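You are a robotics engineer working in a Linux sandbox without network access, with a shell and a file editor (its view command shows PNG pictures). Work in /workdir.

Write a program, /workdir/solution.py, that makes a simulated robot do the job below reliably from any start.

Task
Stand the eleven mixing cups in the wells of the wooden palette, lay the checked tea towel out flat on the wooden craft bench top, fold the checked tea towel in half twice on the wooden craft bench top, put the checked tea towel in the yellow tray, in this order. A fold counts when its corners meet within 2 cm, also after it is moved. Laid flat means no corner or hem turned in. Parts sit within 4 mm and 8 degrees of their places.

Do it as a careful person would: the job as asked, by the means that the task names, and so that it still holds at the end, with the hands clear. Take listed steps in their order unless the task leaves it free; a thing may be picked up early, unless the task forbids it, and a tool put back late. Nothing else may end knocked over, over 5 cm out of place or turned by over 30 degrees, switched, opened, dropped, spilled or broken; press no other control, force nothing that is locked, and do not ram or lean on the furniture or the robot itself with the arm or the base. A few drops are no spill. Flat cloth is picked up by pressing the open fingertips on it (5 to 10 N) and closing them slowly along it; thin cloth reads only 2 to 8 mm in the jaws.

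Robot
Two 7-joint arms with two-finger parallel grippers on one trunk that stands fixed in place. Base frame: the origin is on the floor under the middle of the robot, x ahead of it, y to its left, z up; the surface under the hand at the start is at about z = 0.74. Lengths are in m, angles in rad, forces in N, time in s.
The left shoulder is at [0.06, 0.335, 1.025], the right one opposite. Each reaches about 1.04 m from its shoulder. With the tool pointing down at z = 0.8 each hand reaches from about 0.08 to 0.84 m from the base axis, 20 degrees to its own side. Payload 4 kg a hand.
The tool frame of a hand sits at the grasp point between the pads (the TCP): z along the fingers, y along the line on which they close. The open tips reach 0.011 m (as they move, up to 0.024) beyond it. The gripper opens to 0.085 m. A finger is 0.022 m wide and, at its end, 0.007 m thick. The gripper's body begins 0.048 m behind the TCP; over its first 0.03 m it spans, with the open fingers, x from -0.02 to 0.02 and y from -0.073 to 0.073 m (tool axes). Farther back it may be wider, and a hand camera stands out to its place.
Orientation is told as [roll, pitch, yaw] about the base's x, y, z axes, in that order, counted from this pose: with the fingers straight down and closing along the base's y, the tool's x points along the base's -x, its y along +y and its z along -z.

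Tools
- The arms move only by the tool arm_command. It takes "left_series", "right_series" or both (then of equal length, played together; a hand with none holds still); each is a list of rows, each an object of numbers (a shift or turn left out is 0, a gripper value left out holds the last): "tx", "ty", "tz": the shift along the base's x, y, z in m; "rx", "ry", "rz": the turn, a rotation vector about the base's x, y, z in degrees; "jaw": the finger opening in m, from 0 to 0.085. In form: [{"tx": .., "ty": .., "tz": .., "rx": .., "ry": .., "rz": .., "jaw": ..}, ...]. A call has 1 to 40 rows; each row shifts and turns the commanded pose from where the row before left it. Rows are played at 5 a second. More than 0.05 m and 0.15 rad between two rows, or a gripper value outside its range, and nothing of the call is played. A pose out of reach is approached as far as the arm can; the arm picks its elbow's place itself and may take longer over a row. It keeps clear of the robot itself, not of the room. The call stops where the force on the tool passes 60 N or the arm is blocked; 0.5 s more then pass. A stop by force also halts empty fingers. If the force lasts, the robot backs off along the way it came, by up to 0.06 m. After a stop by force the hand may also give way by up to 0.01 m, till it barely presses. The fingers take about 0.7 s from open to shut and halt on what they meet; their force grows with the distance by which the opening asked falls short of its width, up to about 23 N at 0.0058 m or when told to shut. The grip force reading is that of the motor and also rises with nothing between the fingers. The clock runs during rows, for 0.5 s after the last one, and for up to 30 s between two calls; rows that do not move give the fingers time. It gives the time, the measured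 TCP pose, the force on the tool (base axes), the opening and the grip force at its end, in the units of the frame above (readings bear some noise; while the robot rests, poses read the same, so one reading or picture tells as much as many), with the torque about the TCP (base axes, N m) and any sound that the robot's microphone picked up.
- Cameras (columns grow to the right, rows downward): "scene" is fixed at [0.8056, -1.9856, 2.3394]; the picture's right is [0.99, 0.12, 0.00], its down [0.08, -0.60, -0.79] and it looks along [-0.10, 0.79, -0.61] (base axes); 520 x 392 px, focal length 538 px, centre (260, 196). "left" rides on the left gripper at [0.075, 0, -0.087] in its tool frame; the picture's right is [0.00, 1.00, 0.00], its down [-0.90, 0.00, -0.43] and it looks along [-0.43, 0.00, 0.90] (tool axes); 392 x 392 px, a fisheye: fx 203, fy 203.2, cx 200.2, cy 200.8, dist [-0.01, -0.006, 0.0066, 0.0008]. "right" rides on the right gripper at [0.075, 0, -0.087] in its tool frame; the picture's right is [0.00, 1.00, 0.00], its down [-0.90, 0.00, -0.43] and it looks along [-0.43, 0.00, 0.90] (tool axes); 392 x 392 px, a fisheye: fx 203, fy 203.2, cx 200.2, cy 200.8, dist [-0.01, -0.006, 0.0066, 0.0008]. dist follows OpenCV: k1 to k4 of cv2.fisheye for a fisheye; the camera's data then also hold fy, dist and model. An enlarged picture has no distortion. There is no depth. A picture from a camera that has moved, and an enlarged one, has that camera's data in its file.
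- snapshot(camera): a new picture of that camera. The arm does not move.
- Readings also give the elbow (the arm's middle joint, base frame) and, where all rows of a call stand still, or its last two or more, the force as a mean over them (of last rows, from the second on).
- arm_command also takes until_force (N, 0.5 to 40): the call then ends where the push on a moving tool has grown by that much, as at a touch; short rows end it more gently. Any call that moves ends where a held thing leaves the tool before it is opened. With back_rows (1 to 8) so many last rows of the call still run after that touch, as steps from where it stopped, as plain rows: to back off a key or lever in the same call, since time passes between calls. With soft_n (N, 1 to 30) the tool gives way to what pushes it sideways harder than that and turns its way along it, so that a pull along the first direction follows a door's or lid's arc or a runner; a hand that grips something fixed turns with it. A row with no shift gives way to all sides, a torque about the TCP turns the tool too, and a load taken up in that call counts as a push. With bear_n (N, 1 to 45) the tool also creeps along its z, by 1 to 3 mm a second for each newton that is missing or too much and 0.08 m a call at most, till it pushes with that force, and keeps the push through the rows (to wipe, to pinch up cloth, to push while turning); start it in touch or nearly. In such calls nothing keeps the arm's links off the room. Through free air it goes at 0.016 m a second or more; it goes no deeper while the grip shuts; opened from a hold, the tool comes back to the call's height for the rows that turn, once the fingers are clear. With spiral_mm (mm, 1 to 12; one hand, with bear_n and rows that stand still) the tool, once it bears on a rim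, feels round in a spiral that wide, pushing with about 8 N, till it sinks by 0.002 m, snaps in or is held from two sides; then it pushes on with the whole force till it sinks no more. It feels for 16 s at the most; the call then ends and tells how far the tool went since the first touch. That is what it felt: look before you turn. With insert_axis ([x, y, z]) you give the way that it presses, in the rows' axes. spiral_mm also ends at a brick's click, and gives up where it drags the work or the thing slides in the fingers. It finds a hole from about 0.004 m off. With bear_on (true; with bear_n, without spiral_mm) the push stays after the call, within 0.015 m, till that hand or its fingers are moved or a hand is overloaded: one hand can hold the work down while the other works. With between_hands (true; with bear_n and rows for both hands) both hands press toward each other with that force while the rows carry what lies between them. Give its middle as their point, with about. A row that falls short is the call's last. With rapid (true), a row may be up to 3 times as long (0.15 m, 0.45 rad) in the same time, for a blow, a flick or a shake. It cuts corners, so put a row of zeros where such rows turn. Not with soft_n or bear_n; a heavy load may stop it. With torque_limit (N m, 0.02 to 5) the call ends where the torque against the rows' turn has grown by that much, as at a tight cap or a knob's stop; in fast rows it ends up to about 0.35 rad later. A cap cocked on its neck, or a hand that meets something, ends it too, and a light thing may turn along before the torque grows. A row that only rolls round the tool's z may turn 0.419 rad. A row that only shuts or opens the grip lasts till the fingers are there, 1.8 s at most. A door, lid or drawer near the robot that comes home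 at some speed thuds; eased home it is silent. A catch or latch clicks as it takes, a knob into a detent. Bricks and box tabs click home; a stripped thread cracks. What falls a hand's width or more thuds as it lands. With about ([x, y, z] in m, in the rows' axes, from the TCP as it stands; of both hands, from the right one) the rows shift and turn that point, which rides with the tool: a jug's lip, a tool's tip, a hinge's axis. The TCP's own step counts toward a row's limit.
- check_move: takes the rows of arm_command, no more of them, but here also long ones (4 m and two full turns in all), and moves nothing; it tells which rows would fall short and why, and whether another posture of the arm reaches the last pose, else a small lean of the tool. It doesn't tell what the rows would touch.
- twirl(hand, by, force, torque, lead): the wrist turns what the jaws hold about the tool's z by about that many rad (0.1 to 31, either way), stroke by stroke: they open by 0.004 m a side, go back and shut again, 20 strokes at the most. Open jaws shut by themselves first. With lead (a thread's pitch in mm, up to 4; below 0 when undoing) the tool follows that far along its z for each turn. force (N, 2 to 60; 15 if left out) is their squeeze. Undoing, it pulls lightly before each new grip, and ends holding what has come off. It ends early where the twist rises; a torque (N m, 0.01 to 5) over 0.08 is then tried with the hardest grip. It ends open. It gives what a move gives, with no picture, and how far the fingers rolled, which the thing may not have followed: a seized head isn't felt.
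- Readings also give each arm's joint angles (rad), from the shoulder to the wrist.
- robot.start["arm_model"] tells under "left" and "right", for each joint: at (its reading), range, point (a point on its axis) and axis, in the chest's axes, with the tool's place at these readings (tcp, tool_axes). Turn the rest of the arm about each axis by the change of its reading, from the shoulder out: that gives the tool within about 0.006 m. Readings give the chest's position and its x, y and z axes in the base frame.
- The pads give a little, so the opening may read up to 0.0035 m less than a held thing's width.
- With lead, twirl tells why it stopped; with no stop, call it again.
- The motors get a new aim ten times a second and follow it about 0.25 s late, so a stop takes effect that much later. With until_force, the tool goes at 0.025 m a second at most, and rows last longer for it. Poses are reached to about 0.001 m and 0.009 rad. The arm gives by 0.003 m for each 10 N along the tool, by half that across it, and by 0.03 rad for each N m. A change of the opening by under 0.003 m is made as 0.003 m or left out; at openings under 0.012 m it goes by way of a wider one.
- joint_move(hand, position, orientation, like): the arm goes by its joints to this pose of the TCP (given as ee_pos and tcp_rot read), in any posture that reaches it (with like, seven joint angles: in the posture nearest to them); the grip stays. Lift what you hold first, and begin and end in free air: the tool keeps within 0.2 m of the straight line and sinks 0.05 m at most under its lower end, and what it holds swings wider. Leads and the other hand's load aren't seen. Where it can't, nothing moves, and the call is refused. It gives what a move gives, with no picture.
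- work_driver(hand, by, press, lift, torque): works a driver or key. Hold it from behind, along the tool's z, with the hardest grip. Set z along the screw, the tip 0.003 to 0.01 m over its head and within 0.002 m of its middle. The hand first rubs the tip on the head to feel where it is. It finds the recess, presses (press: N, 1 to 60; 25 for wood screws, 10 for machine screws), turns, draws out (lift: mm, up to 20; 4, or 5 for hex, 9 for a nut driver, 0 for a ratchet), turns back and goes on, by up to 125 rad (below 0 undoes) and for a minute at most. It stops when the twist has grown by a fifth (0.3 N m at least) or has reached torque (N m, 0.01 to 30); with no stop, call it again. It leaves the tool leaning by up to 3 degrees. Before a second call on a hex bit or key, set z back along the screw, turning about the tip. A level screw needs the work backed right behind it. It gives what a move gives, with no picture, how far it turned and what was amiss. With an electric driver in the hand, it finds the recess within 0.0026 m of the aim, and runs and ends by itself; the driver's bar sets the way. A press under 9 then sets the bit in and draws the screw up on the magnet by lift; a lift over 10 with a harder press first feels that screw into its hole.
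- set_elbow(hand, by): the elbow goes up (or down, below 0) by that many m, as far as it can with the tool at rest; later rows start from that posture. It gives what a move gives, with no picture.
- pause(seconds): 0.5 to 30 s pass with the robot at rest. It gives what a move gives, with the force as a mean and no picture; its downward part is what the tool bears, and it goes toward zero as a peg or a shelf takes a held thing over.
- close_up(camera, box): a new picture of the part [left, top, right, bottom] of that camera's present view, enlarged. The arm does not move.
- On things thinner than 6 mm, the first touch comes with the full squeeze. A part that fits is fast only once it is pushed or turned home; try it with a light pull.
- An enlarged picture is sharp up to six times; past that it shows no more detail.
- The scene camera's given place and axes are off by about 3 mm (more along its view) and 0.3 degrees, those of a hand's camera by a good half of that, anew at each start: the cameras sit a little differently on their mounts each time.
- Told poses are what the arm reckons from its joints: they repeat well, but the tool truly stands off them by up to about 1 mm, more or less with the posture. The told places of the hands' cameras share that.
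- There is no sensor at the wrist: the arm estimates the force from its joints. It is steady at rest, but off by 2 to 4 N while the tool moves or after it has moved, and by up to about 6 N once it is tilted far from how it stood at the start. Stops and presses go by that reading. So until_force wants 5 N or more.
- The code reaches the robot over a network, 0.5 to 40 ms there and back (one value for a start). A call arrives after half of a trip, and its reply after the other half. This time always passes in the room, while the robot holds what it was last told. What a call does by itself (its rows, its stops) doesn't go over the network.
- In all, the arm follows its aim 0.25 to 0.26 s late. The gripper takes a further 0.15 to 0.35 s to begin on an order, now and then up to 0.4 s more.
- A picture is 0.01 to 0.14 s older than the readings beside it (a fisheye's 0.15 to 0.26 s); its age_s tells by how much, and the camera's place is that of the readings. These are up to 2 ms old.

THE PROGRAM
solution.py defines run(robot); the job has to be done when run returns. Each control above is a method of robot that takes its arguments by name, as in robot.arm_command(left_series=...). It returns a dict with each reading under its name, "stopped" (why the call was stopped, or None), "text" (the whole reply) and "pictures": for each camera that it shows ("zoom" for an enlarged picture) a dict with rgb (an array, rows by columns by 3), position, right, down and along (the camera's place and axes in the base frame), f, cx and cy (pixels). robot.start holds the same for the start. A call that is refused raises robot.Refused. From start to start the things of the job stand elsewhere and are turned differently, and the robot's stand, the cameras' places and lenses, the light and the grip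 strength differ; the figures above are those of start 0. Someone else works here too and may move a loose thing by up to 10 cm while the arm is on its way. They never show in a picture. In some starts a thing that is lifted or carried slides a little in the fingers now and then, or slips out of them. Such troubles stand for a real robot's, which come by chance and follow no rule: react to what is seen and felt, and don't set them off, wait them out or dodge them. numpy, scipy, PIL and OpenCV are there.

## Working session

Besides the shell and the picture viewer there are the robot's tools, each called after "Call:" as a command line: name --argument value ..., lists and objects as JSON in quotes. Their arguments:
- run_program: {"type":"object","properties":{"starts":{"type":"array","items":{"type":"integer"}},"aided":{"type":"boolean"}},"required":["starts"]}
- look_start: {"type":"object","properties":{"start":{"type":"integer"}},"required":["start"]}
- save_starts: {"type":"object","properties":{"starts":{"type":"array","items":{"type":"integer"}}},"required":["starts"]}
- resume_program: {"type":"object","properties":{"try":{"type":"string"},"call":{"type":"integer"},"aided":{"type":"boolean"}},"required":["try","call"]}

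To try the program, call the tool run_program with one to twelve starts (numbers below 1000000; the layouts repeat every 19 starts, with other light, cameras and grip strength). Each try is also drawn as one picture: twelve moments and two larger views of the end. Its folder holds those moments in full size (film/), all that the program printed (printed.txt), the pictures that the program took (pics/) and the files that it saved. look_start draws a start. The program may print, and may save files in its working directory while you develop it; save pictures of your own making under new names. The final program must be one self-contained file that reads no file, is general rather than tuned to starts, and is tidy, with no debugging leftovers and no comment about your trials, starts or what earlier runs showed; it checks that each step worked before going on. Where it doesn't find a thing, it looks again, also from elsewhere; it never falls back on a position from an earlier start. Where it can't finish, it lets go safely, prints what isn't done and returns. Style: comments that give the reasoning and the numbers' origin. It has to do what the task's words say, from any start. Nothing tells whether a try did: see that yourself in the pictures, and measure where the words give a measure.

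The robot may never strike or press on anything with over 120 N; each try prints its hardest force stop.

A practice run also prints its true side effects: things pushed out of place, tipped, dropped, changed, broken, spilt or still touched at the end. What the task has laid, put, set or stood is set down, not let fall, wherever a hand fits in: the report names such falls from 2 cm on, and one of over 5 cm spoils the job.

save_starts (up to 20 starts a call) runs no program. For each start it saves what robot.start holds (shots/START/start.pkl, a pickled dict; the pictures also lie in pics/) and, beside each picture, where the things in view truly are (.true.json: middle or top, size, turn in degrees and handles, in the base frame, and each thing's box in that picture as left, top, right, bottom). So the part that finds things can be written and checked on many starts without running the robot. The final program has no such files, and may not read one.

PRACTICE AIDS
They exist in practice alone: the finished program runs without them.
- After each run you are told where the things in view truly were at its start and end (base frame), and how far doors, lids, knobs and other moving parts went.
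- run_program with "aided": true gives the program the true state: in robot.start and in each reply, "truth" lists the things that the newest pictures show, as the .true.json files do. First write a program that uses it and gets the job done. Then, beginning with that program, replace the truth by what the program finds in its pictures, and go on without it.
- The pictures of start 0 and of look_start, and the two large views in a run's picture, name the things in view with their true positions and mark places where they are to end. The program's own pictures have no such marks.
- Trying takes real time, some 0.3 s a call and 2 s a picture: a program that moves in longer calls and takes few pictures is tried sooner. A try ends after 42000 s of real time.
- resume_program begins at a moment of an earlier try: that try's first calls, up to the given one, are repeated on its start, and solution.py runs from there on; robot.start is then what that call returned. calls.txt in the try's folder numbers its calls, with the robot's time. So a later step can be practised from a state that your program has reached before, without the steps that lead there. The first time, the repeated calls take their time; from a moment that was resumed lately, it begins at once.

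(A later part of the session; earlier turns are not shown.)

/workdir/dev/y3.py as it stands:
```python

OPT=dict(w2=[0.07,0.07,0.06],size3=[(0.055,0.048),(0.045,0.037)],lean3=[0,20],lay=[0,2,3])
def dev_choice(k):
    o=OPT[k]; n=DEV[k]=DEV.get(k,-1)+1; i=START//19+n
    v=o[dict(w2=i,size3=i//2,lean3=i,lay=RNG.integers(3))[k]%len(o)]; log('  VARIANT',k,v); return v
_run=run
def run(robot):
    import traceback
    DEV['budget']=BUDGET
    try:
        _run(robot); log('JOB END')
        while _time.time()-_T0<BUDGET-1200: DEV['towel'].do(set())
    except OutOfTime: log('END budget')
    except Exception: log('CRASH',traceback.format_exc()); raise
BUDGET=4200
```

```bash
cd /workdir && cat src/p8*.py src/p9*.py; cat dev/build.py; ls dev
```

```text
# ----------------------------------------------------------------------------------------
# Spreading and folding
# ----------------------------------------------------------------------------------------

SMOOTHING = 0.07  # rolls out a hem that is tucked under by half of that
FOLD_DRAG = 0.06  # how much further the hands go than the hanging halves are long
# Laid from an upright hand, the layers fan out like the pages of a bent book, and the upper
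# half ends 8 mm longer than the lower one. A fold line half that far off centre evens it out.
FAN = 0.004
PACKET_SIZE = (TOWEL_LENGTH / 2, TOWEL_WIDTH / 2)


def lies_flat(view, slack=0.01):
    """Whether all of the towel shows, each corner has its pattern and each hem its full length."""
    if view.share < 0.97:
        return False
    points = np.array([corner.point for corner in view.outer_corners])
    sides = np.sort(np.linalg.norm(np.roll(points, -1, axis=0) - points, axis=1))
    short = np.max(np.repeat([TOWEL_WIDTH, TOWEL_LENGTH], 2) - sides)
    log('sides', view.share, sides, [round(corner.misfit, 2) for corner in view.outer_corners])  # DEV
    return short < slack and max(corner.misfit for corner in view.outer_corners) < 25 * slack


def first_in_reach(hands, options):
    """The first set of grips that the hands can take."""
    return next(filter(hands.can_pinch, options), None)


def hem_grips(hem):
    """The ways to take a hem's ends with the arms uncrossed. For a hem that runs away from the
    robot, the arm on its side of the lane has the most room at the near end."""
    chord, middle = hem.ends[0].point - hem.ends[1].point, hem.ends[0].point + hem.ends[1].point
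    order = 1 if chord[1] - 0.3 * np.sign(middle[1]) * chord[0] > 0 else -1
    for left, right in (hem.ends[::order], hem.ends[::-order]):
        grips = [Grip.on_corner("left", left), Grip.on_corner("right", right)]
        apart = grips[0].point - grips[1].point
        if apart[1] > -0.3 * hem.length and np.linalg.norm(apart) > LEAST_SPAN - 0.005:
            yield grips


def lay_by_hem(hands, hem, grips):
    """Hung by one hem, the towel falls open, and it is then drawn on to the side on which it
    lay. All of it comes to lie flat but for the hem in the hands."""
    left, right = grips
    way = 1 if cross(left.point - right.point, left.inward + right.inward) > 0 else -1
    span = max(np.linalg.norm(left.point - right.point) - 0.004, LEAST_SPAN)
    # Where the hands hold only a part of the hem, the rest needs room beyond its second end.
    rest_side = np.sign((hem.ends[1].point - hem.ends[0].point) @ (left.point - right.point))
    hands.track = hands.lane.place(TOWEL_WIDTH)[1] - rest_side * hem.flat * (TOWEL_LENGTH - hem.length) / 3
    log('== by hem', round(span,3), way, [(g.opening, g.flap) for g in grips])  # DEV
    hands.pinch(grips)
    if left.flap and right.flap:
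        hands.hang(way, span)
    else:  # a crumpled end may hide any length of hem
        span = hands.stretch(way)
    depth = TOWEL_WIDTH if span > TOWEL_WIDTH - 0.02 else TOWEL_LENGTH
    beyond = depth / 2 + SMOOTHING - max(left.flap, right.flap)
    hands.lay(way, span, depth, hands.lane.place(depth)[0] + way * beyond)


def smooth(hands, view, flat):
    """Slide a nearly flat towel by the hem that lies best, so that the opposite one trails and
    rolls out; unlike a pinch, this leaves no crease. Returns whether it could be done."""
    if view.share < 0.62:
        return False
    for hem in view.hems:
        if not hem.flat or abs(hem.ends[0].hems[0][1]) < 0.9:
            continue
        breadth, depth = (TOWEL_LENGTH, TOWEL_WIDTH)[::1 if hem.length > 6.2 * CHECK else -1]
        along, across = hem.ends[0].hems
        square = np.array([[0, np.sign(along[1])], [np.sign(across[0]), 0]])
        goal = hands.lane.place(depth) - np.array([breadth, depth]) / 2 @ square
        if hem.length < breadth - 0.01:  # it must be laid again, which is easiest where it is
            goal[1] = hem.ends[0].point[1]
        pull = (hem.ends[0].point - goal) @ square[1]
        if flat and pull < 0:
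            continue
        if not flat:
            goal -= max(SMOOTHING - 0.01 - pull, 0) * square[1]
        along = unit(hem.ends[1].point - hem.ends[0].point)
        turn = np.transpose([along, unit(across - across @ along * along)]) @ square
        grips = first_in_reach(hands, (
            [replace(grip, travel=goal + (grip.point - hem.ends[0].point) @ turn - grip.point)
             for grip in grips] for grips in hem_grips(hem)))
        if grips and goal[0] > hands.lane.edge_x:
            log('== smooth', round(hem.length/CHECK,1), goal - hem.ends[0].point)  # DEV
            shifts = np.array([grip.travel for grip in grips])
            hands.slide(grips, shifts / 2 - 0.025 * square[0], shifts)
            return True
    return False


def take_tip(hands, options):
    grips = first_in_reach(hands, ([Grip.on_tip(hand, tip)] for hand, tip in options))
    if not grips:
        raise Trouble("no tip of the towel is within reach")
    if not hands.held:
        hands.rest(OTHER[grips[0].hand])
    hands.pinch(grips)


def take_heap(hands, view, skip):
    """By the tip that most likely is a corner, or after a failure by the next best."""
    def jut(corner):
        return np.linalg.norm(corner.point - view.centre) - 0.15 * corner.misfit

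    log('== unravel')  # DEV
    options = [(hand, corner) for corner in sorted(view.corners, key=jut, reverse=True)
               for hand in (HANDS if corner.point[1] > view.centre[1] else HANDS[::-1])]
    take_tip(hands, options[2 * skip:] + options)


def unravel(hands):
    """Make the towel in one hand show a hem. Its lowest point is a corner, and stretched
    between the hand and that corner it drops two more corners, with their hems."""
    (first,) = hands.held
    start, end = hands.trail(first)
    trailing = hands.look(start + 0.35 * (end - start), 0.33).corners
    trailing.sort(key=lambda corner: corner.point @ unit(end - start) - 0.05 * corner.real)
    take_tip(hands, [(OTHER[first], corner) for corner in trailing[:2]])
    hands.track = hands.lane.middle[1]
    hands.lay(1, hands.stretch(1), TOWEL_WIDTH, hands.lane.middle[0] + 0.13)


def recover(hands, keep):
    """After a failed step, free the hands; with `keep`, one that has a good hold keeps it."""
    for hand in sorted(hands.held, key=hands.arms.opening):
        if hands.arms.opening(hand) < 0.0013 or len(hands.held) == 2:
            hands.let_go([hand])
    for hand in list(hands.held):
        hanging = hands.tip(hand)[2] > BENCH_Z + 0.05
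        if hanging:
            hands.rest(OTHER[hand])
        if hanging and not keep:  # stretched out, it offers a corner at its trailing end
            middle = hands.lane.middle
            hands.arms.move({hand: [hands.holding_pose(hand, middle - [0.15, 0], 0.4),
                                    hands.holding_pose(hand, middle + [0.18, 0], 0.03)]})
        if not (hanging and keep):
            hands.let_go([hand])


def spread(hands):
    """Get the towel flat and into its place, and return the view of it."""
    misses = slides = 0
    for attempt in range(45):
        try:
            recover(hands, keep=misses == 1)
            if not hands.held:
                view = hands.look()
                # The very tip of a corner may keep a crease that no laying takes out.
                flat = lies_flat(view, 0.01 if attempt < 16 else 0.018)
                if flat:
                    depth = sum(view.box.size) - view.box.leftward[1]
                    if np.linalg.norm(view.centre - hands.lane.place(depth)) < 0.03 or slides > 2:
                        return view
                else: dev_budget()  # DEV
                slides += 1
                if (flat or slides <= 1 + (view.share > 0.97)) and smooth(hands, view, flat):
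                    continue
                slides = 0
                for hem in view.hems[misses % 3:]:
                    grips = first_in_reach(hands, hem_grips(hem))
                    if grips:
                        lay_by_hem(hands, hem, grips)
                        break
                else:
                    take_heap(hands, view, misses % 3)
            if hands.held:
                misses += 1
                unravel(hands)
            misses = 0
        except Trouble as trouble:
            report(trouble)
            misses += 1
    raise Trouble("the towel does not lie flat")


def fold(hands, grips, half, way, advance):
    """Lift the towel by its centre line, so that its halves hang against each other, and lay
    them down together, with the fold `advance` further along the way. No hem is touched, and
    the pinched pleat becomes the fold."""
    hands.pinch(grips)
    line = np.mean([grip.point for grip in grips], axis=0)
    hanging = half - 0.4 * grips[0].opening
    end = line + advance * way
    start = end - (hanging + FOLD_DRAG) * way
    hands.carry((line, hanging + 0.035), (start, hanging + 0.035))
    scene_shot(hands.arms, at_height(start, BENCH_Z + half / 2), 0.18); hand_shot(hands.arms, grips[0].hand, 'held', (70, 60, 330, 320))  # DEV
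    hands.lay_layers(start, end, hanging)
    return end - half / 2 * way


def check_fold(view, size):
    """Folded evenly, the towel fills a rectangle of this size. Layers that miss each other by
    2 cm make it 1 cm larger if they lie in line, and widen the box round it if they lie askew."""
    spread_out = np.sqrt(12 * np.linalg.eigvalsh(np.cov(view.xy[view.cloth].T)))  # a rectangle's sides
    body, box = spread_out - sorted(size), np.sort(view.box.size) - sorted(size)
    dev_gap(view, body, box)  # DEV
    if np.abs(body).max() > 0.016 or box.max() > 0.028:
        raise Trouble("the corners of a fold do not meet")


def fold_once(hands, view):
    """With both hands, about the centre line that runs from left to right."""
    near_right, far_right, far_left, near_left = view.outer_corners
    left, right = view.hem_middle(near_left, far_left), view.hem_middle(near_right, far_right)
    along = unit(left - right)
    way = direction(bearing(along) - 90)
    breadth, depth = (TOWEL_LENGTH, TOWEL_WIDTH)[::1 if np.linalg.norm(left - right) > 7 * CHECK else -1]
    log('== fold 1', breadth)  # DEV
    grips = [Grip(hand, middle + 0.05 * facing - FAN * way, facing, np.zeros(2), PLEAT_OPENING,
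                  heading=bearing(facing))
             for hand, middle, facing in (("left", left, -along), ("right", right, along))]
    view = hands.look(fold(hands, grips, depth / 2, way, 0.05), z=CLOTH_Z + LAYER)
    check_fold(view, (breadth, depth / 2))
    return view


def fold_again(hands, view):
    """With one hand, since the strip is too narrow for two. A wide pinch with the corners of
    the fingertips, that is with the hand leaning, takes hold of both layers."""
    near_right, _, _, near_left = view.outer_corners
    way, length = view.box.leftward
    across = direction(bearing(way) - 90)
    half, width = np.array([TOWEL_LENGTH, TOWEL_WIDTH])[::1 if length > 7 * CHECK else -1] / 2
    middle = view.hem_middle(near_right, near_left) + width / 2 * across - 1.4 * FAN * way
    log('== fold 2', middle - view.box.centre)  # DEV
    grip = Grip("right", middle, across, np.zeros(2), dev_choice('w2'), heading=bearing(across), lean=25)
    view = hands.look(fold(hands, [grip], half, way, 0.06), 0.35, CLOTH_Z + 3 * LAYER)
    check_fold(view, PACKET_SIZE)
    return view


def put_in_tray(hands, view):
    """Hang the folded towel by its last fold, so that its layers hang alike, and lay it in the
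    tray with its open end trailing. The outer finger comes down on the bench beside the fold
    and scoops up all four layers, where a pinch from above would take only the top one."""
    lane, (along, extent) = hands.lane, view.box.leftward
    side = view.box.size.index(extent)
    log('== carry')  # DEV
    grip = Grip.on_hem("left", view.box.centre + along * extent / 2, direction(bearing(along) - 90),
                       view.centre, *dev_choice('size3'))
    grip.heading, grip.step = bearing(along) - 90, 4 * LAYER
    grip.lean = dev_choice('lean3')  # DEV
    hands.rest("right")
    hands.pinch([grip])
    hanging, floor = PACKET_SIZE[side] - 0.35 * grip.flap, TRAY_FLOOR_Z - BENCH_Z
    hands.carry((hands.tip("left")[:2] - hanging / 2 * along, hanging + 0.045))
    for _ in range(3):
        tray = lane.tray
        grip.heading = wrap(bearing(tray.axes[side]) - 90, period=180)
        way = direction(grip.heading + 90)
        start = tray.centre - (TRAY_SIZE[side] / 2 + 0.005) * way
        hands.carry((start, hanging + 0.045))
        lane.tray = follow_tray(hands.eyes, tray)
        if lane.tray is tray:
            break
    scene_shot(hands.arms, hands.tip('left') - [0, 0, 0.08], 0.18); hand_shot(hands.arms, 'left', 'held', (70, 60, 330, 320))  # DEV
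    hands.lay_layers(start, tray.centre + (PACKET_SIZE[side] / 2 - 0.018) * way, hanging, floor)


def check_in_tray(hands):
    tray = hands.lane.tray
    view = hands.look(tray.centre, 0.35, TRAY_FLOOR_Z + 4 * LAYER)
    log('in tray by', tray.outside(view.edge).max())  # DEV
    check_fold(view, PACKET_SIZE)
    if tray.outside(view.edge).max() > 0:
        raise Trouble("the towel hangs out of the tray")
# ----------------------------------------------------------------------------------------
# The job
# ----------------------------------------------------------------------------------------

LANE_WIDTH = TOWEL_LENGTH + 0.12  # at first there may be as little as 0.26 m


class TowelJob:
    """The tray is slid aside to make room for the flat towel, and put back afterwards."""

    def __init__(self, eyes, board, edge_x):
        self.eyes = eyes
        eyes.arms.move({"right": resting_pose("right", 90)}, rapid=True)
        tray, _ = find_tray(eyes)
        self.lane = Lane(edge_x, board.corners[:, 1].max(), tray)
        self.hands = ClothHands(eyes, self.lane)
        self.tray_home = tray.centre
        self.tray_aside = tray.centre + [0, max(self.lane.right_y + LANE_WIDTH - self.lane.left_y, 0)]

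    def move_tray(self, goal):
        recover(self.hands, keep=False)
        self.hands.rest("right")
        tray, _ = find_tray(self.eyes, self.lane.tray.centre)
        self.lane.tray = slide_tray(self.eyes, tray, goal)

    def do(self, done):
        """A fold that is amiss cannot be mended: the towel is then spread afresh."""
        hands = self.hands
        for _ in range(6):
            try:
                done.difference_update(STEPS[1:])
                self.move_tray(self.tray_aside)
                view = spread(hands)
                log('FLAT')  # DEV
                done.add(STEPS[1])
                view = fold_again(hands, fold_once(hands, view))
                done.add(STEPS[2])
                put_in_tray(hands, view)
                check_in_tray(hands)
                self.move_tray(self.tray_home)
                check_in_tray(hands)
                done.add(STEPS[3])
                return
            except Trouble as trouble:
                report(trouble)
        done.discard(STEPS[2])
        self.move_tray(self.tray_home)


STEPS = ("stand the cups in the wells", "lay the towel out flat", "fold the towel twice",
         "put the towel in the tray")


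def run(robot):
    eyes = Eyes(Arms(robot))
    done = set()
    try:
        for hand in reversed(HANDS):
            eyes.arms.go_home(hand)
            eyes.balance(hand)
        eyes.arms.move({"left": resting_pose("left")}, rapid=True)
        cups = CupJob(eyes)
        cups.do()
        dev_cups_result(eyes, cups)  # DEV
        done.add(STEPS[0])
        towel = TowelJob(eyes, cups.board, cups.edge_x)
        DEV['towel'] = towel  # DEV
        towel.do(done)
        towel.hands.rest("left")
        done.discard(STEPS[0])
        cups.do()  # the swinging towel may have brushed one
        dev_cups_result(eyes, cups)  # DEV
        done.add(STEPS[0])
    except Trouble as trouble:
        print(f"Stopping, because {trouble}.")
        log('STOP', trouble)  # DEV
    for step in STEPS:
        print(f"{'Done' if step in done else 'NOT done'}: {step}.")
import sys,glob
parts=[open(f).read().strip('\n') for f in sorted(glob.glob('/workdir/src/p*.py'))]
s='\n\n\n'.join(parts)+'\n'
if sys.argv[1:]==['final']:
    s=''.join(l for l in s.splitlines(True) if not l.rstrip().endswith('# DEV'))
else:
    open('/workdir/dev/sol.py','w').write(s+open('/workdir/dev/hooks.py').read().replace("open('log.txt','a',buffering=1)","__import__('sys').stdout"))
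    s+=open('/workdir/dev/hooks.py').read()+''.join(open(f).read() for f in sys.argv[1:])
compile(s,'solution.py','exec')
open('/workdir/solution.py','w').write(s)
boards.py
brief.py
build.py
cfg.sh
corners.py
ed.py
flow.py
hooks.py
kin.py
last.sh
mock.py
mont.py
sol.py
summ.py
t_corner.py
t_cup.py
t_pat.py
vis.py
x1.py
x2.py
x3.py
x4.py
x_base.py
y1.py
y2.py
y3.py
y4.py
```

```bash
cd /workdir && cat dev/hooks.py && python3 dev/build.py dev/y3.py && tail -5 solution.py
```

```text
# ---- dev hooks ----
import time as _time, pickle as _pickle
_T0=_time.time(); _LOG=open('log.txt','a',buffering=1); DEV=dict(t=0,calls=0,truth=[],n=0)
np.set_printoptions(precision=4,suppress=True,linewidth=200,legacy='1.25')
def log(*a):
    print(f"[{DEV['calls']} {DEV['t']:.0f}s {_time.time()-_T0:.0f}r]",*[round(x,4) if isinstance(x,float) else x for x in a],file=_LOG)
def dev_call(c,args,r):
    DEV['calls']+=1; DEV['t']=r.get('t',DEV['t'])
    if r.get('truth'): DEV['truth']=r['truth']
    x=[f'{k}: {v}' for k,v in r.items() if 'out of reach' in k or 'fall short' in k or 'sound' in k or 'hear' in k]
    if r['stopped'] or x: log('  !!',c,(r['stopped'] or '')[:110],*[s[:200] for s in x])
def true_thing(name):
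    return next((t for t in DEV['truth'] if name in t['name']),None)
def log_towel(tag=''):
    t=true_thing('tea towel')
    if t: log('  TRUE',tag,t['own_corners'],t['lies_open'],t['top_z'])
def dump(tag,**data):
    DEV['n']+=1; _pickle.dump(dict(data,truth=DEV['truth']),open(f"d{DEV['n']:03d}_{tag}.pkl",'wb'))
def show(tag,view,lines=(),texts=()):
    DEV['n']+=1; im=view.rgb[...,::-1].copy()
    px=lambda p: np.round((np.asarray(p)[...,:2]-view.low)[...,::-1]/view.cell).astype(np.int32)
    for pts,col in lines: cv2.polylines(im,[px(pts)],False,col,1,cv2.LINE_AA)
    for p,s in texts:
        for col,th in(((0,0,0),3),((255,255,255),1)): cv2.putText(im,s,tuple(int(v) for v in np.minimum(px(p)+4,[im.shape[1]-8*len(s),im.shape[0]-3])),0,0.45,col,th)
    cv2.imwrite(f"v{DEV['n']:03d}_{tag}_{DEV['calls']}.jpg",im)
def scene_shot(arms,p,r=0.3):
    if 'sc' not in DEV: DEV['sc']=arms.robot.start['pictures'].get('scene') or arms.call('snapshot',camera='scene')['pictures']['scene']
    c=DEV['sc']; u,v=project(c,p); w=c['f']*r/camera_coordinates(c,p)[2]
    rep=arms.call('close_up',camera='scene',box=[float(x) for x in(max(0,u-w*1.3),max(0,v-w),min(520,u+w*1.3),min(392,v+w))])
    DEV['n']+=1; cv2.imwrite(f"v{DEV['n']:03d}_scene_{DEV['calls']}.jpg",rep['pictures']['zoom']['rgb'][...,::-1])
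def hand_shot(arms,h,tag,box=(110,130,290,310)):
    rep=arms.call('close_up',camera=h,box=list(box))
    DEV['n']+=1; cv2.imwrite(f"v{DEV['n']:03d}_{tag}_{DEV['calls']}.jpg",rep['pictures']['zoom']['rgb'][...,::-1])
def dev_towel(view,pictures,lane,tag='towel'):
    dump(tag,pictures=pictures,low=view.low,high=view.xy[-1,-1],edge_x=lane.edge_x); DEV['n']-=1
    C=view.corners; t=true_thing('tea towel')
    L=[([k.point+0.02*k.hems[0],k.point,k.point+0.02*k.hems[1]],(0,160,0) if k.real else (0,255,255)) for k in C]
    L+=[([e.point+0.006*e.hems[1] for e in h.ends],(255,128,0)) for h in view.hems]
    if t: L+=[([np.array(q[:2])+0.004*direction(a) for a in range(0,361,45)],(255,0,0)) for q in t['own_corners']]
    show(tag,view,L,[(k.point,f'{k.stripes.count(1)}:{k.misfit:.2f}') for k in C if k.misfit<0.45])
    log('look',[(k.point.round(3).tolist(),k.stripes.count(1),round(k.misfit,2)) for k in C if k.misfit<0.45],'hems',list({(id(h.ends[0])):round(h.length/CHECK,1) for h in view.hems[::-1]}.values())); log_towel()
import os as _os
START=int(__import__('re').findall(r'start(\d+)',_os.getcwd())[0]) if 'start' in _os.getcwd() else -1
RNG=np.random.default_rng(abs(START))
class OutOfTime(Exception): pass
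def dev_budget():
    if _time.time()-_T0>DEV.get('budget',1e9): raise OutOfTime()
def true_cups(): return [t for t in DEV['truth'] if 'mixing' in t['name']]
def dev_true_cup(cup):
    T=sorted(true_cups(),key=lambda t:np.linalg.norm(t['centre']-cup.centre))
    if T: log('  ERR',((cup.centre-T[0]['centre'])*1000).round(1),round(cup.tilt),T[0]['tilt'])
def dev_gap(view,body,box):
    t=true_thing('tea towel'); g=None
    if t:
        C=np.array(t['own_corners']); D=np.linalg.norm(C[:,None]-C,axis=-1)*1000; g=np.sort(D[np.triu_indices(4,1)]).round()[[0,1] if view.share>0.4 else [0,2,5]]
    log('RESULT',g,'share',round(view.share,3),'body',(body*1000).round(),'box',(box*1000).round())
def dev_cups_result(eyes,cups):
    if not DEV['truth']: return log('CUPS done')
    eyes.snapshot('right'); tp=true_thing('palette')
    W=well_centres(Rectangle(np.array(tp['centre'][:2]),tp['yaw'],PALETTE_SIZE) if tp else cups.palette); T=true_cups()
    log('CUPS',len(T),bool(tp),max(np.linalg.norm(t['centre'][:2]-W,axis=1).min() for t in T),sorted({t['centre'][2] for t in T}),max(t['tilt'] for t in T))
        _run(robot); log('JOB END')
        while _time.time()-_T0<BUDGET-1200: DEV['towel'].do(set())
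    except OutOfTime: log('END budget')
    except Exception: log('CRASH',traceback.format_exc()); raise
BUDGET=4200
```

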